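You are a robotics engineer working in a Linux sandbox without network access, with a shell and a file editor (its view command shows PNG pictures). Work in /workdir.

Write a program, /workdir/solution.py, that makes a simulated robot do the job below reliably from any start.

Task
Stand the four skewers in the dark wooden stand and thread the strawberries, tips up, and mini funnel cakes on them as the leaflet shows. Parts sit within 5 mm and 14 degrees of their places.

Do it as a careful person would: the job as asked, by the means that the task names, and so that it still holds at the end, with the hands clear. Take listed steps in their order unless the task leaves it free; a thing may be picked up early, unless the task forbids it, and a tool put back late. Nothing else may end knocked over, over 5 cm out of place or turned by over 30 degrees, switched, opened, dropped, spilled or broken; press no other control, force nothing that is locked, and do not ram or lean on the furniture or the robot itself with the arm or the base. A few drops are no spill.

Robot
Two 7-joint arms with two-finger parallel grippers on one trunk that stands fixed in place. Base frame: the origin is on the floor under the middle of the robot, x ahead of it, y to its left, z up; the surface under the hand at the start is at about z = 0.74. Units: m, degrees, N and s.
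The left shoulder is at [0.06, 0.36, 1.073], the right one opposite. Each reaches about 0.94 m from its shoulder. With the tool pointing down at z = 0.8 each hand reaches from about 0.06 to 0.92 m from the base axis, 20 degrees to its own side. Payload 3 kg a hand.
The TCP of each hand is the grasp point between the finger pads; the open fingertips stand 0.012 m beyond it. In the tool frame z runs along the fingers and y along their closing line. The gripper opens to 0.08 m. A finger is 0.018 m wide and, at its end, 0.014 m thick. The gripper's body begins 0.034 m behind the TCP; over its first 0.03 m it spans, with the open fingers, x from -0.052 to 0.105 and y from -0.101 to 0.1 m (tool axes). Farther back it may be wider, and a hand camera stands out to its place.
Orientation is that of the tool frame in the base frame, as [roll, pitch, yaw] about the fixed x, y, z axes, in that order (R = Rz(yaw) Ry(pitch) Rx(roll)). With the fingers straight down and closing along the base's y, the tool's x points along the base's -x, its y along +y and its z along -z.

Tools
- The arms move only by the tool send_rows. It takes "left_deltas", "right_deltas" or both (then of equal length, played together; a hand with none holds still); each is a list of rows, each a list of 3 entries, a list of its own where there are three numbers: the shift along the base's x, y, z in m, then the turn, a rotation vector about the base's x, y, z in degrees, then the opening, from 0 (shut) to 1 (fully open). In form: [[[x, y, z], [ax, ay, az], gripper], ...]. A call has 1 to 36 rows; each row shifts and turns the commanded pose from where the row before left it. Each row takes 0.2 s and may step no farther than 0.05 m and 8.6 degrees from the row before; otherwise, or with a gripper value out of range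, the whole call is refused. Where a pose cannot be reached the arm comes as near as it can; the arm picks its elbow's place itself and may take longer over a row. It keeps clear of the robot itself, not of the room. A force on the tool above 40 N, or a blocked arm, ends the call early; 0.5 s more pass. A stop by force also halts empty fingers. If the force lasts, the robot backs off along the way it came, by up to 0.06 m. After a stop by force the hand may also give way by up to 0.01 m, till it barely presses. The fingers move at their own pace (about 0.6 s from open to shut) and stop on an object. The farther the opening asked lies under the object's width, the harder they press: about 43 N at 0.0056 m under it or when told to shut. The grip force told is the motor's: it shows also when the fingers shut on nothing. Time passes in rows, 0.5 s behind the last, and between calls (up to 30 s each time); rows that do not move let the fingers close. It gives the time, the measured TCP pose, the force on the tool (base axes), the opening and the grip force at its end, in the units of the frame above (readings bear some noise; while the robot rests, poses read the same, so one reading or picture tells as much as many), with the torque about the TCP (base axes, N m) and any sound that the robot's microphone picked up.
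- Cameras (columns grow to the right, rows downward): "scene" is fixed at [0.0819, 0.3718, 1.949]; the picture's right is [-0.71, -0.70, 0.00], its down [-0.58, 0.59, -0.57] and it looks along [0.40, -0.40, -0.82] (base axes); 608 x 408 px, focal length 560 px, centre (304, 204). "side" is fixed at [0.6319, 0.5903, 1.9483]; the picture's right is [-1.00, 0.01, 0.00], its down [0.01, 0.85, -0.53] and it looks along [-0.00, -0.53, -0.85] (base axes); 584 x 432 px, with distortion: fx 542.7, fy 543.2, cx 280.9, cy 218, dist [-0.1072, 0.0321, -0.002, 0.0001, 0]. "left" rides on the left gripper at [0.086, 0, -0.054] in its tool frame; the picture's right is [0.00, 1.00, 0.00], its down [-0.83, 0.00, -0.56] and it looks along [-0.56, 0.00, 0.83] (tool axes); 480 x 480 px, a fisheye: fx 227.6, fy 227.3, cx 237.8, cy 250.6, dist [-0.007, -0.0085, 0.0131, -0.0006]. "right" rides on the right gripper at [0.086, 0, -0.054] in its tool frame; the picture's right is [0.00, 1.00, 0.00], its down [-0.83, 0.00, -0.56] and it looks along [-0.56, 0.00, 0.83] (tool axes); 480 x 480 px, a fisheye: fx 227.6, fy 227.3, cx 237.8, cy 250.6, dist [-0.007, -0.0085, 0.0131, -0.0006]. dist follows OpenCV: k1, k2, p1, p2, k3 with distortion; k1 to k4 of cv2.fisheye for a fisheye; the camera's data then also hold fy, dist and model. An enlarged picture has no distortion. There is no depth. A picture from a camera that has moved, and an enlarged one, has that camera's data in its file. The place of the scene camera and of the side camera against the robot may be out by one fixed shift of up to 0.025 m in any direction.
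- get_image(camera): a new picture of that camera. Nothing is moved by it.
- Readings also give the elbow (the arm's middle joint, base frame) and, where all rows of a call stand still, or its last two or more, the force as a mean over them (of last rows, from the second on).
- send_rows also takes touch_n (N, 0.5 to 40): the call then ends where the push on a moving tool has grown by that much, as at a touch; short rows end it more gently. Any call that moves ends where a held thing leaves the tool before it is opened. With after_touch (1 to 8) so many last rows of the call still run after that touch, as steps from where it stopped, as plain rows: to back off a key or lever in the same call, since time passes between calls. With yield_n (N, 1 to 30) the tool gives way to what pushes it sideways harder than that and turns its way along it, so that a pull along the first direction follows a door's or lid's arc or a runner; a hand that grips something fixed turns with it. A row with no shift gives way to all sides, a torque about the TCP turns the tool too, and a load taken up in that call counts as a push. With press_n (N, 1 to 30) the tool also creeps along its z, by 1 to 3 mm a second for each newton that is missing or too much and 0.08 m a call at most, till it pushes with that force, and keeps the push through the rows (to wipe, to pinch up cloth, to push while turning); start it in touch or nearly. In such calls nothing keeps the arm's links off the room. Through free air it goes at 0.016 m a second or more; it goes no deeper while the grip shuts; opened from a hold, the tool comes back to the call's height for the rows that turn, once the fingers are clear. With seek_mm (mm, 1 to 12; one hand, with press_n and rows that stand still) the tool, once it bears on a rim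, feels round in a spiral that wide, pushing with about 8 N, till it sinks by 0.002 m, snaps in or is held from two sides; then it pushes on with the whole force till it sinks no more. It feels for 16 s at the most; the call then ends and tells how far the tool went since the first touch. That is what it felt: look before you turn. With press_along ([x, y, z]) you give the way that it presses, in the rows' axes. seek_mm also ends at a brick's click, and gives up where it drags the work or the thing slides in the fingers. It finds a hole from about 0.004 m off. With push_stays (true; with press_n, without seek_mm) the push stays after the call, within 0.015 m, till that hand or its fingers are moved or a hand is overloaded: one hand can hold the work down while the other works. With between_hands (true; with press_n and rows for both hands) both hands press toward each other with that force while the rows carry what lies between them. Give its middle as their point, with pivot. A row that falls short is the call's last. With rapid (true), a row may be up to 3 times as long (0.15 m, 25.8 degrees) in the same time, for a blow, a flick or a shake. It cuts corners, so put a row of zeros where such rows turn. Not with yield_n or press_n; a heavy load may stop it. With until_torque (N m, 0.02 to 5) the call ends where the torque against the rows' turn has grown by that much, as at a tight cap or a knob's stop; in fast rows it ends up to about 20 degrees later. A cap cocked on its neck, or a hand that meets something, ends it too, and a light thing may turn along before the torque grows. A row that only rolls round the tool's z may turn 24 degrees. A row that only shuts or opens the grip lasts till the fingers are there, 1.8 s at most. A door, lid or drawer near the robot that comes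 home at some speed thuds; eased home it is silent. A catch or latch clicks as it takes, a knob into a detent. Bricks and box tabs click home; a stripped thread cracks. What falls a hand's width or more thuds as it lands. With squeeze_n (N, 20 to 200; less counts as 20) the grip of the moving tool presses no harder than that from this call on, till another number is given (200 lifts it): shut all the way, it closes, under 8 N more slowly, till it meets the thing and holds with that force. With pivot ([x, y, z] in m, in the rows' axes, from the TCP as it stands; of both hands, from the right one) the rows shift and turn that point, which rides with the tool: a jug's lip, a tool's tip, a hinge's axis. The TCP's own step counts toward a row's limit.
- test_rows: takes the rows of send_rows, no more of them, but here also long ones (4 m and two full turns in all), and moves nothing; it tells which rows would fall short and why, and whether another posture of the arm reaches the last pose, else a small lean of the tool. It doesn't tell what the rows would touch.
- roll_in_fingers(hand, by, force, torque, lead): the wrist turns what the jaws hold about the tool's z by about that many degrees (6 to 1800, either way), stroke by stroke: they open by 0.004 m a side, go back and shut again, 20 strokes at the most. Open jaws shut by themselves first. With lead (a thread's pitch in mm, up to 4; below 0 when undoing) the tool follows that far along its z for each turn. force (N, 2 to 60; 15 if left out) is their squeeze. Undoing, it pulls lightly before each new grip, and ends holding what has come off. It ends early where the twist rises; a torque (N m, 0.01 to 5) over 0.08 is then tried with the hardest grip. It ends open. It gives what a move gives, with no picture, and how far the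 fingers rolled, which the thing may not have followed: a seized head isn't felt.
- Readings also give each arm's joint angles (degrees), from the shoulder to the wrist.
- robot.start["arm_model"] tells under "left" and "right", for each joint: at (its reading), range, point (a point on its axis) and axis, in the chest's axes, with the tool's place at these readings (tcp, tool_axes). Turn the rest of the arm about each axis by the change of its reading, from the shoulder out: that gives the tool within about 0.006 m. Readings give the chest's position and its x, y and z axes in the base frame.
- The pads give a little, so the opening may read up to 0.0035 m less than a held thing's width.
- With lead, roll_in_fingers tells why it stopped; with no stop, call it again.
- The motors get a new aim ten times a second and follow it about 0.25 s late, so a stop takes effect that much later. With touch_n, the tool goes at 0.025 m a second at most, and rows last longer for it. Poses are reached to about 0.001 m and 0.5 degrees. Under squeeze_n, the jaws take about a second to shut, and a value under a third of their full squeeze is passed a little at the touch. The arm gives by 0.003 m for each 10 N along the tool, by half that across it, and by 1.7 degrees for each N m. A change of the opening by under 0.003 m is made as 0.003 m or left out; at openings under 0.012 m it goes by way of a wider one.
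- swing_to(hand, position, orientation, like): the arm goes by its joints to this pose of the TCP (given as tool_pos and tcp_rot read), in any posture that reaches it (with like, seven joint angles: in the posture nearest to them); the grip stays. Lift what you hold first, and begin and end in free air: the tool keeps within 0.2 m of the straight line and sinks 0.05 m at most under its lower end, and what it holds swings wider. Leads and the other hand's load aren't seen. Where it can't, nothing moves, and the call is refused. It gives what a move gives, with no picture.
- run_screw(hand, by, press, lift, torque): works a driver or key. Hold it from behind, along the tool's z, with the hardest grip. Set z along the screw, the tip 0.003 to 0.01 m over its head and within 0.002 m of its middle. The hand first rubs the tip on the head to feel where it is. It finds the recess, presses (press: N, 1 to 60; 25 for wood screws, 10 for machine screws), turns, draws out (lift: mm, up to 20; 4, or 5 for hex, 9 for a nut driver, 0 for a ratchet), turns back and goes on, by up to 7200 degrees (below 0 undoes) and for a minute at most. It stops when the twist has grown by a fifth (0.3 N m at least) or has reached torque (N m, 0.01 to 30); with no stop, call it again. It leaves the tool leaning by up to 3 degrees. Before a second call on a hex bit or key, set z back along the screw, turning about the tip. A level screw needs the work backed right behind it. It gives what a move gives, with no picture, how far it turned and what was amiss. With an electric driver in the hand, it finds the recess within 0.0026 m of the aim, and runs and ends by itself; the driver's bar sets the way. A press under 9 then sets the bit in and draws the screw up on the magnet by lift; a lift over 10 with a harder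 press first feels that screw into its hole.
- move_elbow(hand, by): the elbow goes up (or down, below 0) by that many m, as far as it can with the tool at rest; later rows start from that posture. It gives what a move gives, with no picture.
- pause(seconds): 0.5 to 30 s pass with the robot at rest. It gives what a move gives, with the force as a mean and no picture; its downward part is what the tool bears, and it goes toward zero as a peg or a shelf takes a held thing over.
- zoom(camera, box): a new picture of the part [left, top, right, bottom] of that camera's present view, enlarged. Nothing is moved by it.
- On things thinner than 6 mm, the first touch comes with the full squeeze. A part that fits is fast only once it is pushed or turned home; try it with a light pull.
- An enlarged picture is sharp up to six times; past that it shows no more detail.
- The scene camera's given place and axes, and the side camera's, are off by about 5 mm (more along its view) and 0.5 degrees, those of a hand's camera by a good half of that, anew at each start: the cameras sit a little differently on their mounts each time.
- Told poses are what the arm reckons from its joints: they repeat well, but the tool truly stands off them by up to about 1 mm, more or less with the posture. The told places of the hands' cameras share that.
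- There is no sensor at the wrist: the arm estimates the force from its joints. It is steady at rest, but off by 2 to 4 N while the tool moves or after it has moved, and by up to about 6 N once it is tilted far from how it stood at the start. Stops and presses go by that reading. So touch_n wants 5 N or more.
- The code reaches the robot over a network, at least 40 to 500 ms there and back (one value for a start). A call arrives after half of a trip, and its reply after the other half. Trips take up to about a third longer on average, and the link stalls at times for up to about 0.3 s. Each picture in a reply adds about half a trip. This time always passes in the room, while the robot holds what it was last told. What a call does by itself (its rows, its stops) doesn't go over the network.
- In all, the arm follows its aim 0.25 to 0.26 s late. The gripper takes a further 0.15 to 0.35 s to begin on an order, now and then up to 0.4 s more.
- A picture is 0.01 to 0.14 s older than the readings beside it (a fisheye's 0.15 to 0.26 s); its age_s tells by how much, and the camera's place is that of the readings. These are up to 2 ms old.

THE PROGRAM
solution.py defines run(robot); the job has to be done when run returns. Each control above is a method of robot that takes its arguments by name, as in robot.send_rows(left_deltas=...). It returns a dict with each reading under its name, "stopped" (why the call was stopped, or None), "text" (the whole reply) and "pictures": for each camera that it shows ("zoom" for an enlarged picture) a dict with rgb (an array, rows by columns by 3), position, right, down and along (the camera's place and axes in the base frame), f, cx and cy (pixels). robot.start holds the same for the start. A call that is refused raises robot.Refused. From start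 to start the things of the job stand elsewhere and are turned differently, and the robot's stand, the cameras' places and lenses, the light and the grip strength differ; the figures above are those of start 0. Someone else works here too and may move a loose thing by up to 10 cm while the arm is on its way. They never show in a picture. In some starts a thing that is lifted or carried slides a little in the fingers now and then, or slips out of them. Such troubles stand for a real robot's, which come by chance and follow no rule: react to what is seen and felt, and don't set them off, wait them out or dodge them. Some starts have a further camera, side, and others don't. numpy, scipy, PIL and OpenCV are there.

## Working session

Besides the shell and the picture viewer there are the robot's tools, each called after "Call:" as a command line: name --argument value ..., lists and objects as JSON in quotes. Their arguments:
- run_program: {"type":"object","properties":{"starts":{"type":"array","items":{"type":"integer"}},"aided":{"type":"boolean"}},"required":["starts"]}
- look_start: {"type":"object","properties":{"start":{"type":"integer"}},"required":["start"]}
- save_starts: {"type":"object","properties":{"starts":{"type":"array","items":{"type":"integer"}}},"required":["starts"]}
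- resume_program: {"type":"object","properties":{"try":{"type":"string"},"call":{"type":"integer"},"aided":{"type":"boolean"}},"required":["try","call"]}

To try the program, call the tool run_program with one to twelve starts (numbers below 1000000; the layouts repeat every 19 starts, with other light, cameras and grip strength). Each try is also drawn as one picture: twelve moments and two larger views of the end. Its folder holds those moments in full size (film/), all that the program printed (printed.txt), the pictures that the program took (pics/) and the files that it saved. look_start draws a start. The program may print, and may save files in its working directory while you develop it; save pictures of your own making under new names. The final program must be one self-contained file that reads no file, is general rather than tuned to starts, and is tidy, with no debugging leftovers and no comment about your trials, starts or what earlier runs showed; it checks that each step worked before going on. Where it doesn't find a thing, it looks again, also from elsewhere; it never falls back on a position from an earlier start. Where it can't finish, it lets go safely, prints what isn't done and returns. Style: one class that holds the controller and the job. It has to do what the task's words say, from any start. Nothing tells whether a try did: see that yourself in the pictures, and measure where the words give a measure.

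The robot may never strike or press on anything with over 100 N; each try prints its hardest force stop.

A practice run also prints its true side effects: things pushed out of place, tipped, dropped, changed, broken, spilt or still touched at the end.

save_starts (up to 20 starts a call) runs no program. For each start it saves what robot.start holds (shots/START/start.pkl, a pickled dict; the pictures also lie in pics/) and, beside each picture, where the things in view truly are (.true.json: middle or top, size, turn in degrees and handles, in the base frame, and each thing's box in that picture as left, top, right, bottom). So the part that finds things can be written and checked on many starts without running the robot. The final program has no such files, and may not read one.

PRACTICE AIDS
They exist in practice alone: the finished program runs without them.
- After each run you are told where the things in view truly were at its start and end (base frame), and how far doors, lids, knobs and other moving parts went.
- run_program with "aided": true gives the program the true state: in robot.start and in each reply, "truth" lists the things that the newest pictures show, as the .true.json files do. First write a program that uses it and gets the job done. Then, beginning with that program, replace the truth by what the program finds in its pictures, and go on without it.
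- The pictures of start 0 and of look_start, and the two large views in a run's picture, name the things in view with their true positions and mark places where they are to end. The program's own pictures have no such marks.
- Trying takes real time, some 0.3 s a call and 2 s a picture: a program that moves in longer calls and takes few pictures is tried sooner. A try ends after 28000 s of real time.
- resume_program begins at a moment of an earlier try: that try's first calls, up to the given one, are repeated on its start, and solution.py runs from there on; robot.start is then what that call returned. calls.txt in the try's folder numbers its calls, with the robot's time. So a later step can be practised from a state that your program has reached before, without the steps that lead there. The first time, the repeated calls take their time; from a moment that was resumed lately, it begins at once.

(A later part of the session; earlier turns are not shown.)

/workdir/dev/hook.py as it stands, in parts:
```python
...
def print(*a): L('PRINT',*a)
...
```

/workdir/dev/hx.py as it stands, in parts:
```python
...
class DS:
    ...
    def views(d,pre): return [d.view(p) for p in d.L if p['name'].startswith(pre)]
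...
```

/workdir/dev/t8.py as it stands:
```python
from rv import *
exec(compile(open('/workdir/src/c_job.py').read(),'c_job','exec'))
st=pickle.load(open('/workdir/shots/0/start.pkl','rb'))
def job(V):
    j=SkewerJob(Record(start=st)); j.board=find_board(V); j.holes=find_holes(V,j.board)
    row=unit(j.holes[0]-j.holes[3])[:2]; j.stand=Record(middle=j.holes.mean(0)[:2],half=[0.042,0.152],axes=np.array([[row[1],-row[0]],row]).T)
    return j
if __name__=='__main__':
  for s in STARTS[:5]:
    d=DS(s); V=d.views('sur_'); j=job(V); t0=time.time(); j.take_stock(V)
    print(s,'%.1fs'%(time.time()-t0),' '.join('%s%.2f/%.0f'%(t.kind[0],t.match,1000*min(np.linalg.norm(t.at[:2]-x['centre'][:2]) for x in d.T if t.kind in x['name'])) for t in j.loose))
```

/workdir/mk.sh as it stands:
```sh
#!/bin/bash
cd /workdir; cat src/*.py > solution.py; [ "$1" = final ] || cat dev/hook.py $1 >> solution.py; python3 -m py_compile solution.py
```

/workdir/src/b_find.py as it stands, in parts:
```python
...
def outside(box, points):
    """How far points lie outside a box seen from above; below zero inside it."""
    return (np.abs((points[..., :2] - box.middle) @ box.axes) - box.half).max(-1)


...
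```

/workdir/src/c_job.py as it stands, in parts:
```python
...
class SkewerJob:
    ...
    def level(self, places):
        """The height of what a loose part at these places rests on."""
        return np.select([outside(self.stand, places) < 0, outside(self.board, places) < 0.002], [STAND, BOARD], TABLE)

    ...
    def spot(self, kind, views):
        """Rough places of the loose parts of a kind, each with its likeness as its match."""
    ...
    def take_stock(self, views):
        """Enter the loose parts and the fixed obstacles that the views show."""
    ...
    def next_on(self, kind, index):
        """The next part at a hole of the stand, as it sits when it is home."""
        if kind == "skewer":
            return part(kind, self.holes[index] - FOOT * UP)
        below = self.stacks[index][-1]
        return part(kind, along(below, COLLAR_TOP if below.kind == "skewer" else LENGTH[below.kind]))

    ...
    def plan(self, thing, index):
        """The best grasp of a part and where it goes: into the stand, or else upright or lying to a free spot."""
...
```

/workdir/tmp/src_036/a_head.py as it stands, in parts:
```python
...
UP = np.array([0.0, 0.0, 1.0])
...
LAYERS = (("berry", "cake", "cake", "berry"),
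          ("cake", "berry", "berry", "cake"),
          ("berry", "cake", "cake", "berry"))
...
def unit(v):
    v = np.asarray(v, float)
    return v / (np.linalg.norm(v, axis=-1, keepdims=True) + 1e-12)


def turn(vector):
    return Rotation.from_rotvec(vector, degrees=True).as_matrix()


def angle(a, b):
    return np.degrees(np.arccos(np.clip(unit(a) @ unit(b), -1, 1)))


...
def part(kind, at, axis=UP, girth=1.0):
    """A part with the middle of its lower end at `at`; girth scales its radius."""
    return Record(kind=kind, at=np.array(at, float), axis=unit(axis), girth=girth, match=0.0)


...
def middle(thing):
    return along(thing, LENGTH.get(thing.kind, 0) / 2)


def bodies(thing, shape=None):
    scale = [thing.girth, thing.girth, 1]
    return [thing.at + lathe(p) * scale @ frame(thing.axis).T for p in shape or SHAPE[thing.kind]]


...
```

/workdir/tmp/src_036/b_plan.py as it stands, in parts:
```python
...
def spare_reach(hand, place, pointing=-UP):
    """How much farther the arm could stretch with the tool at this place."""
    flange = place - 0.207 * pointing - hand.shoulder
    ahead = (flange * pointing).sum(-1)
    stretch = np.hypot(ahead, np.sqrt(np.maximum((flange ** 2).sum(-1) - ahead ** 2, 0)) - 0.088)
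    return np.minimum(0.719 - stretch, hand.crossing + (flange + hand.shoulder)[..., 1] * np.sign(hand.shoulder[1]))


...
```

```bash
cd /workdir/dev; cat > t13.py <<'E'
# offline planner stress test: python3 t13.py START SEED N mode
from t8 import *
d=DS(int(sys.argv[1])); V=d.views('sur_'); j=job(V); j.take_stock(V); mode=sys.argv[4]
for t in j.loose:
    if t.kind=='skewer': j.holders.append(part('holder',t.at))
for kinds in (("skewer",)*4,)+LAYERS[:2]:
    for i,k in enumerate(kinds): j.stacks[i].append(j.next_on(k,i))
rng=np.random.default_rng(int(sys.argv[2]))
def rest(kind,xy,axis):
    t=part(kind,[0,0,0],axis); low=min(b[:,2].min() for b in bodies(t)); t.at=np.r_[xy-middle(t)[:2],j.level(np.array(xy))-low]; return t
print('holes',j.holes.mean(0)*1000,'board',j.board.middle*1000,j.board.half*1000)
n=0
while n<int(sys.argv[3]):
    xy=j.holes.mean(0)[:2]+rng.uniform([-0.3,-0.3],[0.12,0.65]); kind='berry'; tilt=105
    if mode=='edge':
        if not 0.018<outside(j.board,xy)<0.028: continue
    else:
        kind=rng.choice(['berry','cake']); tilt=rng.choice([105,0]) if kind=='berry' else 0; r=0.018 if kind=='berry' else 0.026
        if not r<outside(j.stand,xy)<0.08 or abs(outside(j.board,xy))<r or outside(j.board,xy)>0.05: continue
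    if any(np.linalg.norm(xy-h.at[:2])<0.04 for h in j.holders): continue
    if max(spare_reach(h,np.r_[xy,.76]) for h in j.hands)<0.0: continue
    n+=1
    th=rest(kind,xy,turn([0,0,rng.uniform(0,360)])@turn([0,tilt,0])@UP); out=f"{kind} rel{(middle(th)[:2]-j.holes.mean(0)[:2])*1000} b{outside(j.board,xy)*1000:.0f} s{outside(j.stand,xy)*1000:.0f} t{tilt} h{np.degrees(np.arctan2(th.axis[1],th.axis[0])):.0f}:"
    t0=time.time()
    for k in range(4):
        j.loose=[th]
        try: p=j.plan(th,3)
        except Trouble as e: out+=' NONE'; break
        out+=f" {p.grasp.hand.name[0]}{p.grasp.key}c{p.grasp.cost:.1f}"
        if p.direct: out+=' ok'; break
        t=angle(p.end.axis,UP); out+=f'>{t:.0f}'
        th=rest(kind,p.end.spot[:2],UP if t<45 else unit(p.end.axis*[1,1,0])*np.sin(np.radians(105))+UP*np.cos(np.radians(105)))
    print(out,'%.0fs'%(time.time()-t0),flush=True)
E
(timeout 500 python3 t13.py 26 0 24 edge > ../tmp/o1.txt &  timeout 500 python3 t13.py 26 1 40 stand > ../tmp/o2.txt; wait); cat ../tmp/o1.txt ../tmp/o2.txt
```

```text
holes [742. -80. 786.] board [712. -81.] [161. 430.]
berry rel[-110.9  456.5] b28 s305 t105 h83: l(115, 0)c3.9>105 l(-60, 2)c3.3>30 r(0, 0)c0.0 ok 6s
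berry rel[-216.6 -213.8] b26 s175 t105 h-151: r(105, 8)c6.5>105 r(-60, 2)c3.3>30 r(0, 0)c0.0 ok 5s
berry rel[-218.5  199.7] b27 s176 t105 h-172: r(80, 2)c5.7>35 r(0, 0)c0.0 ok 4s
berry rel[-218.1  248.8] b27 s176 t105 h-143: r(80, 10)c7.6>35 r(0, 0)c0.0 ok 2s
berry rel[-86.9 450.2] b21 s298 t105 h33: l(-105, 8)c6.6>105 l(-60, 2)c3.2>30 r(0, 0)c0.0 ok 5s
berry rel[-164.6  456.8] b28 s305 t105 h81: l(105, 0)c4.2>105 l(-60, 2)c3.3>30 r(0, 0)c0.0 ok 5s
berry rel[-216.7  304.5] b26 s175 t105 h-76: r(100, 8)c6.2>105 r(-60, 2)c3.3>30 r(0, 0)c0.0 ok 4s
berry rel[-216.3  110.7] b25 s174 t105 h-176: r(80, 6)c6.8>35 r(0, 0)c0.0 ok 3s
berry rel[-218.3  440.9] b27 s289 t105 h-47: l(-65, 6)c5.0>35 r(0, 0)c0.0 ok 2s
berry rel[-47.3 450.1] b21 s298 t105 h67: l(-95, 6)c6.5>105 l(-60, 2)c3.2>30 r(0, 0)c0.0 ok 5s
berry rel[-57.9 455.6] b27 s304 t105 h119: l(105, 10)c7.7>105 l(-60, 2)c3.3>30 r(0, 0)c0.0 ok 5s
berry rel[-216.1  233.5] b25 s174 t105 h-145: r(80, 10)c7.7>35 r(0, 0)c0.0 ok 2s
berry rel[-211.2   88.8] b20 s169 t105 h158: r(-65, 8)c8.2>35 r(0, 0)c0.0 ok 2s
berry rel[-210.9 -176.4] b20 s169 t105 h45: r(-100, 8)c6.2>105 r(-60, 2)c3.2>30 r(0, 0)c0.0 ok 5s
berry rel[-211.9  294.9] b21 s170 t105 h179: r(-60, 4)c4.4>30 r(0, 0)c0.0 ok 4s
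berry rel[-64.5 455.6] b27 s304 t105 h159: NONE 1s
berry rel[-215.6 -219.4] b25 s174 t105 h62: r(-100, 8)c6.3>105 r(-60, 2)c3.2>30 r(0, 0)c0.0 ok 5s
berry rel[-217.5  -43.5] b26 s175 t105 h15: r(-100, 8)c6.5>105 r(-60, 2)c3.2>30 r(0, 0)c0.0 ok 6s
berry rel[-209.6 -170.6] b19 s168 t105 h-74: r(105, 10)c6.7>105 r(-60, 2)c3.3>30 r(0, 0)c0.0 ok 4s
berry rel[ 12.  450.6] b22 s299 t105 h-13: l(-105, 10)c12.7>105 l(-60, 2)c3.2>30 r(0, 0)c0.0 ok 4s
berry rel[ 62.9 451.8] b23 s300 t105 h169: l(105, 8)c6.6>105 l(-60, 2)c3.3>30 r(0, 0)c0.0 ok 5s
berry rel[-59.3 448.1] b19 s296 t105 h25: l(-105, 10)c7.7>105 l(-60, 2)c3.2>30 r(0, 0)c0.0 ok 5s
berry rel[-214.6  136.3] b24 s173 t105 h88: r(-100, 8)c6.2>105 r(-60, 2)c3.2>30 r(0, 0)c0.0 ok 5s
berry rel[-211.3 -220.1] b20 s169 t105 h-142: r(105, 8)c6.5>105 r(-60, 2)c3.3>30 r(0, 0)c0.0 ok 4s
holes [742. -80. 786.] board [712. -81.] [161. 430.]
berry rel[-74.   13.2] b-117 s32 t0 h0: r(-10, 2)c2.2 ok 1s
berry rel[-109.5 -172.7] b-81 s68 t105 h73: r(-105, 0)c3.2>105 r(-60, 2)c3.2>30 r(0, 0)c0.0 ok 5s
cake rel[  4.4 214.2] b-127 s62 t0 h0: l(0, 0)c0.0>0 r(0, 0)c0.0 ok 2s
berry rel[-78.  136.4] b-113 s36 t105 h-129: NONE 1s
berry rel[ 52.8 184. ] b-78 s32 t0 h0: l(0, 0)c3.3>0 r(0, 0)c0.0 ok 2s
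cake rel[-101.8  -39.7] b-89 s60 t0 h0: r(0, 0)c0.3 ok 1s
cake rel[ -89.9 -226.8] b-101 s75 t0 h0: r(0, 0)c0.0 ok 0s
cake rel[ 22.9 199.3] b-108 s47 t0 h0: l(0, 0)c1.0>0 r(0, 0)c0.0 ok 2s
berry rel[-81.   -6.5] b-110 s39 t105 h-21: l(-115, 0)c4.6>105 l(-60, 2)c3.2>30 r(0, 0)c0.0 ok 5s
cake rel[ 25.  202.8] b-106 s51 t0 h0: l(0, 0)c1.0>0 r(0, 0)c0.0 ok 2s
berry rel[ -60.4 -149.4] b-131 s18 t0 h0: r(-20, 4)c3.7 ok 0s
cake rel[ -85.7 -163.2] b-105 s44 t0 h0: r(0, 0)c0.3 ok 0s
berry rel[-68.9 229.5] b-122 s78 t0 h0: r(10, 2)c1.5 ok 1s
berry rel[-80.7 155.1] b-110 s39 t0 h0: r(0, 0)c1.1 ok 1s
cake rel[-83.6 -11.5] b-107 s42 t0 h0: r(-10, 2)c1.5 ok 1s
berry rel[-96.2  57.5] b-95 s54 t0 h0: r(0, 0)c0.3 ok 1s
berry rel[-72.5  81.1] b-119 s30 t105 h-9: l(-120, 0)c6.4>105 l(-60, 2)c3.2>30 r(0, 0)c0.0 ok 5s
cake rel[-84.3 -52.3] b-107 s42 t0 h0: r(-10, 2)c1.5 ok 1s
cake rel[  79.6 -207.2] b-51 s55 t0 h0: r(0, 0)c1.0 ok 0s
berry rel[  70.7 -102.9] b-60 s29 t105 h-80: NONE 1s
berry rel[-96.3 147.8] b-95 s54 t105 h50: l(135, 6)c9.1>105 l(-60, 2)c3.3>30 r(0, 0)c0.0 ok 5s
cake rel[-121.8  208.2] b-69 s80 t0 h0: r(0, 0)c0.0 ok 1s
berry rel[-48.8 173.9] b-142 s22 t105 h-113: NONE 1s
cake rel[ -82.5 -177.8] b-108 s41 t0 h0: r(0, 0)c0.0 ok 0s
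cake rel[ -91.4 -103.8] b-100 s49 t0 h0: r(0, 0)c1.0 ok 1s
cake rel[ 90.7 -78.8] b-40 s49 t0 h0: NONE 1s
berry rel[-72.2  49.9] b-119 s30 t0 h0: r(-10, 4)c4.6 ok 1s
cake rel[ -91.2 -128.7] b-100 s49 t0 h0: r(0, 0)c0.3 ok 0s
berry rel[-52.3 177.2] b-139 s25 t105 h37: NONE 1s
berry rel[-48.2 203.4] b-143 s51 t0 h0: r(10, 2)c2.6 ok 1s
berry rel[   2.4 -173.7] b-129 s22 t105 h129: NONE 1s
berry rel[ 66.3 -41.8] b-65 s24 t0 h0: NONE 1s
cake rel[  83.6 -160.5] b-47 s42 t0 h0: r(0, 4)c4.4 ok 0s
cake rel[  23.7 -196.5] b-107 s44 t0 h0: r(0, 0)c1.0 ok 0s
cake rel[ -88.8 -226.5] b-102 s75 t0 h0: r(0, 0)c0.0 ok 0s
cake rel[-50.  216.9] b-141 s65 t0 h0: r(10, 2)c2.6 ok 1s
cake rel[  28.2 -187. ] b-103 s35 t0 h0: r(-20, 4)c3.3 ok 0s
berry rel[-105.5  156.7] b-85 s64 t0 h0: r(0, 0)c0.0 ok 1s
cake rel[-41.1 186.2] b-150 s34 t0 h0: r(-10, 2)c3.9 ok 1s
cake rel[-71.  140.5] b-120 s29 t0 h0: r(-20, 4)c3.0 ok 1s
```

```bash
cd /workdir; ./mk.sh
```

```text
(no output)
```

Call:
run_program --starts '[68,69,70,71,72,73,74,75,78,80,81,64]' --aided true

```text
start 68: the program ran to its end; ended at 1119 s after 796 calls; force stops 0; side effects: none; picture: runs/037_start68/film.png
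truly, at the start (base frame, m): bamboo skewer middle [0.55, -0.075, 0.818], turned -90.0 degrees; cored strawberry middle [0.538, 0.073, 0.769], turned -146.0 degrees; mini funnel cake middle [0.477, -0.326, 0.754], turned 92.0 degrees; cored strawberry middle [0.483, -0.004, 0.763], turned -52.0 degrees; bamboo skewer middle [0.55, -0.145, 0.818], turned -90.0 degrees; mini funnel cake middle [0.566, -0.501, 0.76], turned -56.0 degrees; cored strawberry middle [0.602, 0.142, 0.769], turned 160.0 degrees; mini funnel cake middle [0.575, -0.644, 0.748], turned -7.0 degrees; bamboo skewer middle [0.55, -0.215, 0.818], turned -90.0 degrees; mini funnel cake middle [0.697, -0.401, 0.76], turned 111.0 degrees; cored strawberry middle [0.697, 0.041, 0.769], turned 111.0 degrees; mini funnel cake middle [0.69, -0.479, 0.76], turned 178.0 degrees; bamboo skewer middle [0.55, -0.285, 0.818], turned -90.0 degrees; cored strawberry middle [0.701, 0.108, 0.769], turned -15.0 degrees; mini funnel cake middle [0.732, -0.621, 0.756], turned -20.0 degrees; cored strawberry middle [0.753, 0.179, 0.769], turned 91.0 degrees
truly, at the end (base frame, m): bamboo skewer middle [0.69, -0.066, 0.828], turned -112.0 degrees; cored strawberry middle [0.689, -0.218, 0.831], turned -178.0 degrees; mini funnel cake middle [0.689, -0.219, 0.806], turned 132.0 degrees; cored strawberry middle [0.69, -0.141, 0.831], turned 115.0 degrees; bamboo skewer middle [0.69, -0.142, 0.828], turned -136.0 degrees; mini funnel cake middle [0.69, -0.293, 0.84], turned -32.0 degrees; cored strawberry middle [0.691, -0.294, 0.865], turned 122.0 degrees; mini funnel cake middle [0.69, -0.142, 0.856], turned -30.0 degrees; bamboo skewer middle [0.69, -0.218, 0.828], turned -83.0 degrees; mini funnel cake middle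 [0.689, -0.141, 0.806], turned 107.0 degrees; cored strawberry middle [0.691, -0.294, 0.815], turned 110.0 degrees; mini funnel cake middle [0.69, -0.066, 0.84], turned -144.0 degrees; bamboo skewer middle [0.69, -0.294, 0.828], turned -77.0 degrees; cored strawberry middle [0.691, -0.065, 0.815], turned -27.0 degrees; mini funnel cake middle [0.69, -0.217, 0.856], turned 102.0 degrees; cored strawberry middle [0.69, -0.067, 0.865], turned 73.0 degrees

start 69: the program ran to its end; ended at 1138 s after 930 calls; force stops 0; side effects: none; picture: runs/037_start69/film.png
truly, at the start (base frame, m): bamboo skewer middle [0.6, -0.025, 0.818], turned -90.0 degrees; cored strawberry middle [0.533, 0.069, 0.763], turned -131.0 degrees; mini funnel cake middle [0.617, -0.319, 0.76], turned -172.0 degrees; cored strawberry middle [0.559, 0.142, 0.769], turned -89.0 degrees; bamboo skewer middle [0.6, -0.095, 0.818], turned -90.0 degrees; mini funnel cake middle [0.625, -0.478, 0.76], turned 105.0 degrees; cored strawberry middle [0.617, 0.249, 0.769], turned 167.0 degrees; mini funnel cake middle [0.645, -0.57, 0.756], turned -87.0 degrees; bamboo skewer middle [0.6, -0.165, 0.818], turned -90.0 degrees; mini funnel cake middle [0.734, -0.369, 0.76], turned -72.0 degrees; cored strawberry middle [0.669, 0.178, 0.769], turned 70.0 degrees; mini funnel cake middle [0.72, -0.547, 0.76], turned -106.0 degrees; bamboo skewer middle [0.6, -0.235, 0.818], turned -90.0 degrees; cored strawberry middle [0.765, 0.163, 0.769], turned -55.0 degrees; mini funnel cake middle [0.824, -0.469, 0.76], turned 156.0 degrees; cored strawberry middle [0.832, 0.235, 0.769], turned 81.0 degrees
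truly, at the end (base frame, m): bamboo skewer middle [0.74, -0.016, 0.828], turned -122.0 degrees; cored strawberry middle [0.74, -0.244, 0.815], turned 121.0 degrees; mini funnel cake middle [0.74, -0.168, 0.856], turned -162.0 degrees; cored strawberry middle [0.739, -0.092, 0.831], turned -104.0 degrees; bamboo skewer middle [0.74, -0.243, 0.828], turned -107.0 degrees; mini funnel cake middle [0.739, -0.017, 0.84], turned 139.0 degrees; cored strawberry middle [0.74, -0.017, 0.865], turned 86.0 degrees; mini funnel cake middle [0.741, -0.093, 0.856], turned 39.0 degrees; bamboo skewer middle [0.74, -0.092, 0.828], turned -119.0 degrees; mini funnel cake middle [0.739, -0.091, 0.806], turned -41.0 degrees; cored strawberry middle [0.74, -0.169, 0.831], turned 74.0 degrees; mini funnel cake middle [0.738, -0.244, 0.84], turned -83.0 degrees; bamboo skewer middle [0.74, -0.168, 0.828], turned -91.0 degrees; cored strawberry middle [0.74, -0.016, 0.815], turned -108.0 degrees; mini funnel cake middle [0.739, -0.169, 0.806], turned 172.0 degrees; cored strawberry middle [0.74, -0.243, 0.865], turned 5.0 degrees

start 70: the program ran to its end; ended at 933 s after 804 calls; force stops 0; side effects: none; picture: runs/037_start70/film.png
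truly, at the start (base frame, m): bamboo skewer middle [0.55, -0.075, 0.818], turned -90.0 degrees; cored strawberry middle [0.58, 0.096, 0.769], turned -162.0 degrees; mini funnel cake middle [0.585, -0.354, 0.76], turned -173.0 degrees; cored strawberry middle [0.51, 0.096, 0.769], turned -170.0 degrees; bamboo skewer middle [0.55, -0.145, 0.818], turned -90.0 degrees; mini funnel cake middle [0.61, -0.527, 0.76], turned 114.0 degrees; cored strawberry middle [0.573, 0.22, 0.769], turned -172.0 degrees; mini funnel cake middle [0.574, -0.619, 0.757], turned 111.0 degrees; bamboo skewer middle [0.55, -0.215, 0.818], turned -90.0 degrees; mini funnel cake middle [0.772, -0.48, 0.76], turned 3.0 degrees; cored strawberry middle [0.608, -0.025, 0.769], turned -40.0 degrees; mini funnel cake middle [0.722, -0.403, 0.76], turned -20.0 degrees; bamboo skewer middle [0.55, -0.285, 0.818], turned -90.0 degrees; cored strawberry middle [0.792, 0.055, 0.769], turned -121.0 degrees; mini funnel cake middle [0.768, -0.594, 0.76], turned 154.0 degrees; cored strawberry middle [0.757, 0.142, 0.769], turned -35.0 degrees
truly, at the end (base frame, m): bamboo skewer middle [0.69, -0.066, 0.828], turned -80.0 degrees; cored strawberry middle [0.69, -0.141, 0.831], turned -142.0 degrees; mini funnel cake middle [0.689, -0.142, 0.806], turned -171.0 degrees; cored strawberry middle [0.69, -0.217, 0.831], turned 158.0 degrees; bamboo skewer middle [0.69, -0.142, 0.828], turned -105.0 degrees; mini funnel cake middle [0.69, -0.293, 0.84], turned 133.0 degrees; cored strawberry middle [0.691, -0.066, 0.865], turned 168.0 degrees; mini funnel cake middle [0.69, -0.217, 0.856], turned -130.0 degrees; bamboo skewer middle [0.69, -0.217, 0.828], turned -85.0 degrees; mini funnel cake middle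 [0.69, -0.065, 0.84], turned 35.0 degrees; cored strawberry middle [0.689, -0.293, 0.815], turned 19.0 degrees; mini funnel cake middle [0.69, -0.219, 0.806], turned -18.0 degrees; bamboo skewer middle [0.69, -0.293, 0.828], turned -112.0 degrees; cored strawberry middle [0.69, -0.293, 0.865], turned 162.0 degrees; mini funnel cake middle [0.69, -0.143, 0.856], turned -162.0 degrees; cored strawberry middle [0.69, -0.066, 0.815], turned -57.0 degrees

start 71: the program ran to its end; ended at 1356 s after 875 calls; force stops 0; side effects: none; picture: runs/037_start71/film.png
truly, at the start (base frame, m): bamboo skewer middle [0.55, 0.075, 0.818], turned -90.0 degrees; cored strawberry middle [0.594, 0.443, 0.756], turned -35.0 degrees; mini funnel cake middle [0.559, -0.214, 0.76], turned 30.0 degrees; cored strawberry middle [0.52, 0.136, 0.769], turned 70.0 degrees; bamboo skewer middle [0.55, 0.005, 0.818], turned -90.0 degrees; mini funnel cake middle [0.582, -0.36, 0.76], turned -13.0 degrees; cored strawberry middle [0.57, 0.194, 0.769], turned 90.0 degrees; mini funnel cake middle [0.605, -0.449, 0.76], turned -120.0 degrees; bamboo skewer middle [0.55, -0.065, 0.818], turned -90.0 degrees; mini funnel cake middle [0.785, -0.284, 0.76], turned -2.0 degrees; cored strawberry middle [0.679, 0.231, 0.769], turned -147.0 degrees; mini funnel cake middle [0.725, -0.356, 0.76], turned -105.0 degrees; bamboo skewer middle [0.55, -0.135, 0.818], turned -90.0 degrees; cored strawberry middle [0.774, 0.215, 0.769], turned 143.0 degrees; mini funnel cake middle [0.783, -0.449, 0.76], turned -55.0 degrees; cored strawberry middle [0.687, 0.298, 0.769], turned -44.0 degrees
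truly, at the end (base frame, m): bamboo skewer middle [0.69, 0.084, 0.828], turned -56.0 degrees; cored strawberry middle [0.69, 0.084, 0.865], turned -111.0 degrees; mini funnel cake middle [0.69, 0.01, 0.806], turned 35.0 degrees; cored strawberry middle [0.69, -0.144, 0.815], turned 38.0 degrees; bamboo skewer middle [0.69, 0.008, 0.828], turned -96.0 degrees; mini funnel cake middle [0.69, -0.143, 0.84], turned -3.0 degrees; cored strawberry middle [0.69, -0.143, 0.865], turned 54.0 degrees; mini funnel cake middle [0.689, -0.069, 0.856], turned -86.0 degrees; bamboo skewer middle [0.69, -0.068, 0.828], turned -100.0 degrees; mini funnel cake middle [0.689, -0.067, 0.806], turned 50.0 degrees; cored strawberry middle [0.689, 0.085, 0.815], turned -161.0 degrees; mini funnel cake middle [0.689, 0.083, 0.84], turned -98.0 degrees; bamboo skewer middle [0.69, -0.144, 0.828], turned -100.0 degrees; cored strawberry middle [0.69, 0.008, 0.831], turned 110.0 degrees; mini funnel cake middle [0.689, 0.008, 0.856], turned 6.0 degrees; cored strawberry middle [0.689, -0.068, 0.831], turned -52.0 degrees

start 72: the program ran to its end; ended at 1117 s after 767 calls; force stops 0; side effects: none; picture: runs/037_start72/film.png
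truly, at the start (base frame, m): bamboo skewer middle [0.55, 0.075, 0.818], turned -90.0 degrees; cored strawberry middle [0.575, 0.132, 0.769], turned 78.0 degrees; mini funnel cake middle [0.514, -0.195, 0.76], turned 87.0 degrees; cored strawberry middle [0.483, 0.177, 0.763], turned 158.0 degrees; bamboo skewer middle [0.55, 0.005, 0.818], turned -90.0 degrees; mini funnel cake middle [0.571, -0.487, 0.748], turned 162.0 degrees; cored strawberry middle [0.596, 0.324, 0.769], turned -9.0 degrees; mini funnel cake middle [0.557, -0.385, 0.76], turned -176.0 degrees; bamboo skewer middle [0.55, -0.065, 0.818], turned -90.0 degrees; mini funnel cake middle [0.775, -0.311, 0.76], turned 171.0 degrees; cored strawberry middle [0.623, 0.219, 0.769], turned 121.0 degrees; mini funnel cake middle [0.642, -0.387, 0.76], turned 161.0 degrees; bamboo skewer middle [0.55, -0.135, 0.818], turned -90.0 degrees; cored strawberry middle [0.699, 0.234, 0.769], turned 159.0 degrees; mini funnel cake middle [0.795, -0.429, 0.76], turned -111.0 degrees; cored strawberry middle [0.787, 0.365, 0.769], turned -139.0 degrees
truly, at the end (base frame, m): bamboo skewer middle [0.69, 0.084, 0.828], turned -69.0 degrees; cored strawberry middle [0.69, -0.143, 0.815], turned 31.0 degrees; mini funnel cake middle [0.691, 0.008, 0.806], turned 100.0 degrees; cored strawberry middle [0.69, -0.144, 0.865], turned 80.0 degrees; bamboo skewer middle [0.69, 0.008, 0.828], turned -69.0 degrees; mini funnel cake middle [0.689, -0.069, 0.856], turned 140.0 degrees; cored strawberry middle [0.689, -0.067, 0.831], turned -40.0 degrees; mini funnel cake middle [0.689, -0.143, 0.84], turned -154.0 degrees; bamboo skewer middle [0.69, -0.068, 0.828], turned -76.0 degrees; mini funnel cake middle [0.689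, -0.068, 0.806], turned -178.0 degrees; cored strawberry middle [0.69, 0.009, 0.831], turned 103.0 degrees; mini funnel cake middle [0.691, 0.083, 0.84], turned -90.0 degrees; bamboo skewer middle [0.69, -0.144, 0.828], turned -85.0 degrees; cored strawberry middle [0.69, 0.085, 0.815], turned 130.0 degrees; mini funnel cake middle [0.69, 0.007, 0.856], turned -35.0 degrees; cored strawberry middle [0.69, 0.083, 0.865], turned 164.0 degrees

start 73: the program ran to its end; ended at 1352 s after 994 calls; force stops 0; side effects: none; picture: runs/037_start73/film.png
truly, at the start (base frame, m): bamboo skewer middle [0.55, 0.075, 0.818], turned -90.0 degrees; cored strawberry middle [0.485, 0.115, 0.763], turned 62.0 degrees; mini funnel cake middle [0.494, -0.199, 0.758], turned -3.0 degrees; cored strawberry middle [0.478, 0.232, 0.757], turned 141.0 degrees; bamboo skewer middle [0.55, 0.005, 0.818], turned -90.0 degrees; mini funnel cake middle [0.575, -0.314, 0.76], turned 71.0 degrees; cored strawberry middle [0.582, 0.36, 0.769], turned -12.0 degrees; mini funnel cake middle [0.585, -0.465, 0.758], turned -116.0 degrees; bamboo skewer middle [0.55, -0.065, 0.818], turned -90.0 degrees; mini funnel cake middle [0.764, -0.301, 0.76], turned 163.0 degrees; cored strawberry middle [0.726, 0.211, 0.769], turned 87.0 degrees; mini funnel cake middle [0.677, -0.284, 0.76], turned -27.0 degrees; bamboo skewer middle [0.55, -0.135, 0.818], turned -90.0 degrees; cored strawberry middle [0.757, 0.282, 0.769], turned 93.0 degrees; mini funnel cake middle [0.722, -0.451, 0.76], turned -85.0 degrees; cored strawberry middle [0.625, 0.274, 0.769], turned 2.0 degrees
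truly, at the end (base frame, m): bamboo skewer middle [0.69, 0.084, 0.828], turned -109.0 degrees; cored strawberry middle [0.689, -0.144, 0.815], turned -31.0 degrees; mini funnel cake middle [0.69, -0.067, 0.856], turned 2.0 degrees; cored strawberry middle [0.689, -0.144, 0.865], turned 26.0 degrees; bamboo skewer middle [0.69, 0.008, 0.828], turned -108.0 degrees; mini funnel cake middle [0.69, 0.084, 0.84], turned 152.0 degrees; cored strawberry middle [0.691, 0.083, 0.865], turned -34.0 degrees; mini funnel cake middle [0.69, 0.007, 0.856], turned -93.0 degrees; bamboo skewer middle [0.69, -0.068, 0.828], turned -66.0 degrees; mini funnel cake middle [0.69, -0.069, 0.806], turned -179.0 degrees; cored strawberry middle [0.691, 0.084, 0.815], turned 84.0 degrees; mini funnel cake middle [0.69, 0.009, 0.806], turned 2.0 degrees; bamboo skewer middle [0.69, -0.144, 0.828], turned -114.0 degrees; cored strawberry middle [0.69, -0.068, 0.831], turned 62.0 degrees; mini funnel cake middle [0.689, -0.145, 0.84], turned -62.0 degrees; cored strawberry middle [0.69, 0.007, 0.831], turned -15.0 degrees

start 74: the program ran to its end; ended at 977 s after 783 calls; force stops 0; side effects: none; picture: runs/037_start74/film.png
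truly, at the start (base frame, m): bamboo skewer middle [0.55, -0.025, 0.818], turned -90.0 degrees; cored strawberry middle [0.602, 0.168, 0.769], turned -50.0 degrees; mini funnel cake middle [0.468, -0.354, 0.748], turned 135.0 degrees; cored strawberry middle [0.455, 0.024, 0.757], turned -145.0 degrees; bamboo skewer middle [0.55, -0.095, 0.818], turned -90.0 degrees; mini funnel cake middle [0.605, -0.396, 0.76], turned 143.0 degrees; cored strawberry middle [0.576, 0.268, 0.769], turned 76.0 degrees; mini funnel cake middle [0.58, -0.591, 0.748], turned -174.0 degrees; bamboo skewer middle [0.55, -0.165, 0.818], turned -90.0 degrees; mini funnel cake middle [0.787, -0.529, 0.76], turned 3.0 degrees; cored strawberry middle [0.763, 0.223, 0.769], turned 168.0 degrees; mini funnel cake middle [0.796, -0.432, 0.76], turned -29.0 degrees; bamboo skewer middle [0.55, -0.235, 0.818], turned -90.0 degrees; cored strawberry middle [0.689, 0.213, 0.769], turned -159.0 degrees; mini funnel cake middle [0.68, -0.545, 0.76], turned 6.0 degrees; cored strawberry middle [0.742, 0.291, 0.769], turned 81.0 degrees
truly, at the end (base frame, m): bamboo skewer middle [0.689, -0.016, 0.828], turned -81.0 degrees; cored strawberry middle [0.689, -0.169, 0.831], turned -76.0 degrees; mini funnel cake middle [0.69, -0.016, 0.84], turned -158.0 degrees; cored strawberry middle [0.69, -0.245, 0.815], turned -101.0 degrees; bamboo skewer middle [0.69, -0.093, 0.828], turned -70.0 degrees; mini funnel cake middle [0.689, -0.092, 0.806], turned 167.0 degrees; cored strawberry middle [0.69, -0.017, 0.865], turned 53.0 degrees; mini funnel cake middle [0.69, -0.168, 0.856], turned 156.0 degrees; bamboo skewer middle [0.689, -0.168, 0.828], turned -76.0 degrees; mini funnel cake middle [0.689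, -0.245, 0.84], turned 41.0 degrees; cored strawberry middle [0.689, -0.092, 0.831], turned 82.0 degrees; mini funnel cake middle [0.688, -0.169, 0.806], turned 15.0 degrees; bamboo skewer middle [0.69, -0.244, 0.828], turned -93.0 degrees; cored strawberry middle [0.69, -0.015, 0.815], turned 165.0 degrees; mini funnel cake middle [0.689, -0.094, 0.856], turned 47.0 degrees; cored strawberry middle [0.69, -0.244, 0.865], turned 18.0 degrees

start 75: the program ran to its end; ended at 1236 s after 855 calls; force stops 0; side effects: none; picture: runs/037_start75/film.png
truly, at the start (base frame, m): bamboo skewer middle [0.6, -0.025, 0.818], turned -90.0 degrees; cored strawberry middle [0.519, 0.049, 0.757], turned 115.0 degrees; mini funnel cake middle [0.644, -0.314, 0.76], turned 105.0 degrees; cored strawberry middle [0.564, 0.129, 0.769], turned -161.0 degrees; bamboo skewer middle [0.6, -0.095, 0.818], turned -90.0 degrees; mini funnel cake middle [0.65, -0.493, 0.76], turned -180.0 degrees; cored strawberry middle [0.651, 0.315, 0.763], turned -154.0 degrees; mini funnel cake middle [0.632, -0.595, 0.748], turned 22.0 degrees; bamboo skewer middle [0.6, -0.165, 0.818], turned -90.0 degrees; mini funnel cake middle [0.825, -0.543, 0.76], turned -179.0 degrees; cored strawberry middle [0.801, 0.1, 0.769], turned -8.0 degrees; mini funnel cake middle [0.838, -0.471, 0.76], turned 107.0 degrees; bamboo skewer middle [0.6, -0.235, 0.818], turned -90.0 degrees; cored strawberry middle [0.703, 0.186, 0.769], turned -81.0 degrees; mini funnel cake middle [0.802, -0.371, 0.76], turned 62.0 degrees; cored strawberry middle [0.689, 0.113, 0.769], turned 21.0 degrees
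truly, at the end (base frame, m): bamboo skewer middle [0.74, -0.016, 0.828], turned -93.0 degrees; cored strawberry middle [0.74, -0.244, 0.815], turned 157.0 degrees; mini funnel cake middle [0.739, -0.092, 0.806], turned 123.0 degrees; cored strawberry middle [0.739, -0.092, 0.831], turned -179.0 degrees; bamboo skewer middle [0.74, -0.092, 0.828], turned -118.0 degrees; mini funnel cake middle [0.74, -0.244, 0.84], turned -157.0 degrees; cored strawberry middle [0.74, -0.016, 0.865], turned 92.0 degrees; mini funnel cake middle [0.74, -0.093, 0.856], turned 3.0 degrees; bamboo skewer middle [0.74, -0.168, 0.828], turned -115.0 degrees; mini funnel cake middle [0.739, -0.169, 0.856], turned -155.0 degrees; cored strawberry middle [0.74, -0.243, 0.865], turned -36.0 degrees; mini funnel cake middle [0.74, -0.017, 0.84], turned 105.0 degrees; bamboo skewer middle [0.74, -0.244, 0.828], turned -105.0 degrees; cored strawberry middle [0.739, -0.169, 0.831], turned -76.0 degrees; mini funnel cake middle [0.74, -0.167, 0.806], turned 76.0 degrees; cored strawberry middle [0.739, -0.016, 0.815], turned -30.0 degrees

start 78: the program ran to its end; ended at 1183 s after 782 calls; force stops 0; side effects: none; picture: runs/037_start78/film.png
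truly, at the start (base frame, m): bamboo skewer middle [0.55, 0.025, 0.818], turned -90.0 degrees; cored strawberry middle [0.485, 0.178, 0.763], turned 59.0 degrees; mini funnel cake middle [0.463, -0.22, 0.748], turned 159.0 degrees; cored strawberry middle [0.477, 0.082, 0.757], turned -48.0 degrees; bamboo skewer middle [0.55, -0.045, 0.818], turned -90.0 degrees; mini funnel cake middle [0.602, -0.373, 0.76], turned -23.0 degrees; cored strawberry middle [0.602, 0.367, 0.763], turned -56.0 degrees; mini funnel cake middle [0.609, -0.522, 0.756], turned 65.0 degrees; bamboo skewer middle [0.55, -0.115, 0.818], turned -90.0 degrees; mini funnel cake middle [0.72, -0.308, 0.76], turned -100.0 degrees; cored strawberry middle [0.767, 0.326, 0.769], turned -56.0 degrees; mini funnel cake middle [0.774, -0.43, 0.76], turned -64.0 degrees; bamboo skewer middle [0.55, -0.185, 0.818], turned -90.0 degrees; cored strawberry middle [0.624, 0.217, 0.769], turned 156.0 degrees; mini funnel cake middle [0.708, -0.519, 0.757], turned 67.0 degrees; cored strawberry middle [0.7, 0.169, 0.769], turned -17.0 degrees
truly, at the end (base frame, m): bamboo skewer middle [0.69, 0.034, 0.828], turned -101.0 degrees; cored strawberry middle [0.69, -0.118, 0.831], turned -50.0 degrees; mini funnel cake middle [0.69, -0.117, 0.806], turned -135.0 degrees; cored strawberry middle [0.691, -0.193, 0.815], turned -168.0 degrees; bamboo skewer middle [0.69, -0.042, 0.828], turned -105.0 degrees; mini funnel cake middle [0.69, 0.034, 0.84], turned 18.0 degrees; cored strawberry middle [0.691, -0.195, 0.865], turned -176.0 degrees; mini funnel cake middle [0.69, -0.117, 0.856], turned 62.0 degrees; bamboo skewer middle [0.69, -0.117, 0.828], turned -124.0 degrees; mini funnel cake middle [0.69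, -0.043, 0.806], turned -81.0 degrees; cored strawberry middle [0.69, 0.033, 0.865], turned -80.0 degrees; mini funnel cake middle [0.69, -0.195, 0.84], turned -20.0 degrees; bamboo skewer middle [0.69, -0.194, 0.828], turned -75.0 degrees; cored strawberry middle [0.69, -0.043, 0.831], turned 138.0 degrees; mini funnel cake middle [0.69, -0.042, 0.856], turned 62.0 degrees; cored strawberry middle [0.69, 0.033, 0.815], turned -33.0 degrees

start 80: the program ran to its end; ended at 1051 s after 801 calls; force stops 0; side effects: none; picture: runs/037_start80/film.png
truly, at the start (base frame, m): bamboo skewer middle [0.6, 0.025, 0.818], turned -90.0 degrees; cored strawberry middle [0.646, 0.238, 0.769], turned 170.0 degrees; mini funnel cake middle [0.578, -0.289, 0.76], turned 28.0 degrees; cored strawberry middle [0.52, 0.162, 0.757], turned -179.0 degrees; bamboo skewer middle [0.6, -0.045, 0.818], turned -90.0 degrees; mini funnel cake middle [0.652, -0.373, 0.76], turned -23.0 degrees; cored strawberry middle [0.566, 0.098, 0.769], turned -132.0 degrees; mini funnel cake middle [0.648, -0.474, 0.76], turned -90.0 degrees; bamboo skewer middle [0.6, -0.115, 0.818], turned -90.0 degrees; mini funnel cake middle [0.831, -0.359, 0.76], turned 70.0 degrees; cored strawberry middle [0.667, 0.303, 0.769], turned -28.0 degrees; mini funnel cake middle [0.74, -0.349, 0.76], turned -166.0 degrees; bamboo skewer middle [0.6, -0.185, 0.818], turned -90.0 degrees; cored strawberry middle [0.767, 0.175, 0.769], turned -101.0 degrees; mini funnel cake middle [0.772, -0.485, 0.76], turned 71.0 degrees; cored strawberry middle [0.789, 0.275, 0.769], turned 0.0 degrees
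truly, at the end (base frame, m): bamboo skewer middle [0.74, 0.034, 0.828], turned -109.0 degrees; cored strawberry middle [0.739, -0.118, 0.831], turned 173.0 degrees; mini funnel cake middle [0.74, -0.044, 0.806], turned 43.0 degrees; cored strawberry middle [0.74, -0.043, 0.831], turned 72.0 degrees; bamboo skewer middle [0.74, -0.042, 0.828], turned -69.0 degrees; mini funnel cake middle [0.741, -0.194, 0.84], turned -8.0 degrees; cored strawberry middle [0.74, -0.194, 0.815], turned -162.0 degrees; mini funnel cake middle [0.74, -0.043, 0.856], turned -51.0 degrees; bamboo skewer middle [0.74, -0.118, 0.828], turned -77.0 degrees; mini funnel cake middle [0.74, 0.034, 0.84], turned 85.0 degrees; cored strawberry middle [0.741, -0.193, 0.865], turned -90.0 degrees; mini funnel cake middle [0.74, -0.119, 0.806], turned -133.0 degrees; bamboo skewer middle [0.74, -0.193, 0.828], turned -74.0 degrees; cored strawberry middle [0.739, 0.034, 0.815], turned -111.0 degrees; mini funnel cake middle [0.739, -0.118, 0.856], turned 100.0 degrees; cored strawberry middle [0.74, 0.034, 0.865], turned -23.0 degrees

start 81: the program ran to its end; ended at 945 s after 784 calls; force stops 0; side effects: none; picture: runs/037_start81/film.png
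truly, at the start (base frame, m): bamboo skewer middle [0.55, -0.025, 0.818], turned -90.0 degrees; cored strawberry middle [0.477, 0.129, 0.757], turned 139.0 degrees; mini funnel cake middle [0.472, -0.276, 0.748], turned -26.0 degrees; cored strawberry middle [0.525, 0.043, 0.769], turned 49.0 degrees; bamboo skewer middle [0.55, -0.095, 0.818], turned -90.0 degrees; mini funnel cake middle [0.574, -0.404, 0.76], turned -3.0 degrees; cored strawberry middle [0.596, 0.146, 0.769], turned 84.0 degrees; mini funnel cake middle [0.596, -0.555, 0.76], turned 159.0 degrees; bamboo skewer middle [0.55, -0.165, 0.818], turned -90.0 degrees; mini funnel cake middle [0.777, -0.443, 0.76], turned 3.0 degrees; cored strawberry middle [0.697, 0.091, 0.769], turned 111.0 degrees; mini funnel cake middle [0.7, -0.402, 0.76], turned 89.0 degrees; bamboo skewer middle [0.55, -0.235, 0.818], turned -90.0 degrees; cored strawberry middle [0.618, 0.075, 0.769], turned 57.0 degrees; mini funnel cake middle [0.794, -0.353, 0.76], turned 90.0 degrees; cored strawberry middle [0.779, 0.195, 0.769], turned 52.0 degrees
truly, at the end (base frame, m): bamboo skewer middle [0.69, -0.017, 0.828], turned -112.0 degrees; cored strawberry middle [0.689, -0.243, 0.865], turned 20.0 degrees; mini funnel cake middle [0.69, -0.018, 0.84], turned 46.0 degrees; cored strawberry middle [0.69, -0.168, 0.831], turned 25.0 degrees; bamboo skewer middle [0.69, -0.093, 0.828], turned -106.0 degrees; mini funnel cake middle [0.691, -0.243, 0.84], turned 32.0 degrees; cored strawberry middle [0.69, -0.018, 0.865], turned 70.0 degrees; mini funnel cake middle [0.689, -0.169, 0.856], turned -168.0 degrees; bamboo skewer middle [0.689, -0.168, 0.828], turned -72.0 degrees; mini funnel cake middle [0.689, -0.094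, 0.856], turned 57.0 degrees; cored strawberry middle [0.69, -0.093, 0.831], turned 29.0 degrees; mini funnel cake middle [0.69, -0.168, 0.806], turned 131.0 degrees; bamboo skewer middle [0.69, -0.244, 0.828], turned -77.0 degrees; cored strawberry middle [0.69, -0.245, 0.815], turned 37.0 degrees; mini funnel cake middle [0.691, -0.092, 0.806], turned 153.0 degrees; cored strawberry middle [0.69, -0.017, 0.815], turned 47.0 degrees

start 64: the program ran to its end; ended at 1926 s after 1234 calls; force stops 0; side effects: none; picture: runs/037_start64/film.png
truly, at the start (base frame, m): bamboo skewer middle [0.6, 0.025, 0.818], turned -90.0 degrees; cored strawberry middle [0.585, 0.101, 0.769], turned 165.0 degrees; mini funnel cake middle [0.522, -0.245, 0.748], turned -61.0 degrees; cored strawberry middle [0.519, 0.13, 0.757], turned -108.0 degrees; bamboo skewer middle [0.6, -0.045, 0.818], turned -90.0 degrees; mini funnel cake middle [0.646, -0.426, 0.76], turned -18.0 degrees; cored strawberry middle [0.649, 0.267, 0.769], turned -62.0 degrees; mini funnel cake middle [0.624, -0.522, 0.756], turned 3.0 degrees; bamboo skewer middle [0.6, -0.115, 0.818], turned -90.0 degrees; mini funnel cake middle [0.736, -0.348, 0.76], turned 81.0 degrees; cored strawberry middle [0.707, 0.395, 0.756], turned 0.0 degrees; mini funnel cake middle [0.843, -0.371, 0.76], turned 127.0 degrees; bamboo skewer middle [0.6, -0.185, 0.818], turned -90.0 degrees; cored strawberry middle [0.748, 0.181, 0.769], turned 9.0 degrees; mini funnel cake middle [0.734, -0.439, 0.76], turned -109.0 degrees; cored strawberry middle [0.822, 0.294, 0.769], turned -44.0 degrees
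truly, at the end (base frame, m): bamboo skewer middle [0.74, 0.035, 0.828], turned -113.0 degrees; cored strawberry middle [0.739, 0.035, 0.865], turned 165.0 degrees; mini funnel cake middle [0.74, -0.117, 0.806], turned -8.0 degrees; cored strawberry middle [0.74, -0.195, 0.815], turned 137.0 degrees; bamboo skewer middle [0.739, -0.042, 0.828], turned -112.0 degrees; mini funnel cake middle [0.739, -0.043, 0.856], turned 8.0 degrees; cored strawberry middle [0.739, -0.042, 0.831], turned -66.0 degrees; mini funnel cake middle [0.74, -0.119, 0.856], turned -12.0 degrees; bamboo skewer middle [0.74, -0.118, 0.828], turned -74.0 degrees; mini funnel cake middle [0.738, -0.041, 0.806], turned 106.0 degrees; cored strawberry middle [0.707, 0.395, 0.756], turned 0.0 degrees; mini funnel cake middle [0.739, 0.034, 0.84], turned 138.0 degrees; bamboo skewer middle [0.74, -0.194, 0.828], turned -85.0 degrees; cored strawberry middle [0.739, 0.034, 0.815], turned -8.0 degrees; mini funnel cake middle [0.74, -0.194, 0.84], turned -89.0 degrees; cored strawberry middle [0.74, -0.118, 0.831], turned -71.0 degrees
```

```bash
cd /workdir; ls runs/037_start64; grep -c PRINT runs/037*/log.txt; grep -E "PRINT|HARD|CRASH|MOVEFAIL" runs/037*/log.txt | grep -v start64 | cut -c1-220; grep -E "PRINT|HARD|CRASH|MOVEFAIL" runs/037_start64/log.txt | head -8; grep -B3 -m1 "no free way" runs/037_start64/log.txt | cut -c1-250
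```

```text
calls.txt
film
film.png
log.txt
pics
printed.txt
solution.py
views.pkl
runs/037_start64/log.txt:41
runs/037_start68/log.txt:3
runs/037_start69/log.txt:6
runs/037_start70/log.txt:0
runs/037_start71/log.txt:3
runs/037_start72/log.txt:0
runs/037_start73/log.txt:10
runs/037_start74/log.txt:0
runs/037_start75/log.txt:3
runs/037_start78/log.txt:0
runs/037_start80/log.txt:0
runs/037_start81/log.txt:0
runs/037_start68/log.txt: 932.2 PRINT Setback: no loose cake was found
runs/037_start68/log.txt: 940.3 PRINT Setback: no cake is seen at place 3
runs/037_start68/log.txt: 976.7 PRINT Setback: no cake is seen at place 3
runs/037_start69/log.txt:  84.0 MOVEFAIL right [599.4 -93.8 904.5] (array([-0.5, -0.3,  0. ]), np.float64(98.39563435245641), np.float64(27.13092758395055)) at [598.2 -94.  904.9] (array([-0.6, -0.1,  0. ]), np.float64(9
runs/037_start69/log.txt:  84.0 PRINT Setback: the right arm stopped: stopped in row 7 (right hand): the held thing left the tool; the commanded pose is now the measured one
runs/037_start69/log.txt:  95.9 PRINT Setback: no skewer is seen at place 2
runs/037_start69/log.txt: 126.4 PRINT Setback: no skewer is seen at place 2
runs/037_start69/log.txt: 354.5 PRINT Setback: the cake is not seen between the fingers
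runs/037_start69/log.txt: 367.4 PRINT Setback: no cake is seen at place 2
runs/037_start69/log.txt: 398.2 PRINT Setback: no cake is seen at place 2
runs/037_start71/log.txt: 731.2 PRINT Setback: the berry has moved
runs/037_start71/log.txt: 743.8 PRINT Setback: no berry is seen at place 3
runs/037_start71/log.txt: 781.7 PRINT Setback: no berry is seen at place 3
runs/037_start73/log.txt: 542.1 PRINT Setback: the cake is not seen between the fingers
runs/037_start73/log.txt: 564.7 PRINT Setback: no cake is seen at place 1
runs/037_start73/log.txt: 595.4 PRINT Setback: no cake is seen at place 1
runs/037_start73/log.txt: 640.4 PRINT Setback: the cake is not seen between the fingers
runs/037_start73/log.txt: 655.9 PRINT Setback: no cake is seen at place 1
runs/037_start73/log.txt: 686.9 PRINT Setback: no cake is seen at place 1
runs/037_start73/log.txt:1083.9 PRINT Setback: the cake is not seen between the fingers
runs/037_start73/log.txt:1102.8 PRINT Setback: no cake is seen at place 2
runs/037_start73/log.txt:1132.7 PRINT Setback: no cake is seen at place 2
runs/037_start73/log.txt:1333.5 PRINT Setback: the berry is not seen between the fingers
runs/037_start75/log.txt: 691.0 PRINT Setback: the hand touched something on its way to the berry
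runs/037_start75/log.txt: 707.1 PRINT Setback: no berry is seen at place 3
runs/037_start75/log.txt: 743.8 PRINT Setback: no berry is seen at place 3
runs/037_start80/log.txt: 905.6    !HARD send_rows [(0.1, 0.0799), (2.7, 0.0517)]
 464.6 PRINT Setback: there is no free way to take the berry
 474.8 PRINT Setback: no berry is seen at place 4
 512.6 PRINT Setback: no berry is seen at place 4
 937.5 PRINT Setback: there is no free way to take the berry
 949.5 PRINT Setback: no berry is seen at place 1
 987.6 PRINT Setback: no berry is seen at place 1
 995.7 PRINT Setback: there is no free way to take the berry
1006.2 PRINT Setback: no berry is seen at place 1
 449.6 bring ========== ('berry', 3) real 602
 449.6 measure berry[586. 102. 752.] ax[ 0.   0.  57.3] g1.000 m0.83
 464.6     fit [119, 121, 123] berry[584.8 101.4 773.3] ax[ -3.3   3.3 -57.1] g1.016 m0.71 moved [ 0.1 -0.  -0.3]  err[ -1.2   1.4 -12.7] tilt 0
 464.6 PRINT Setback: there is no free way to take the berry
```

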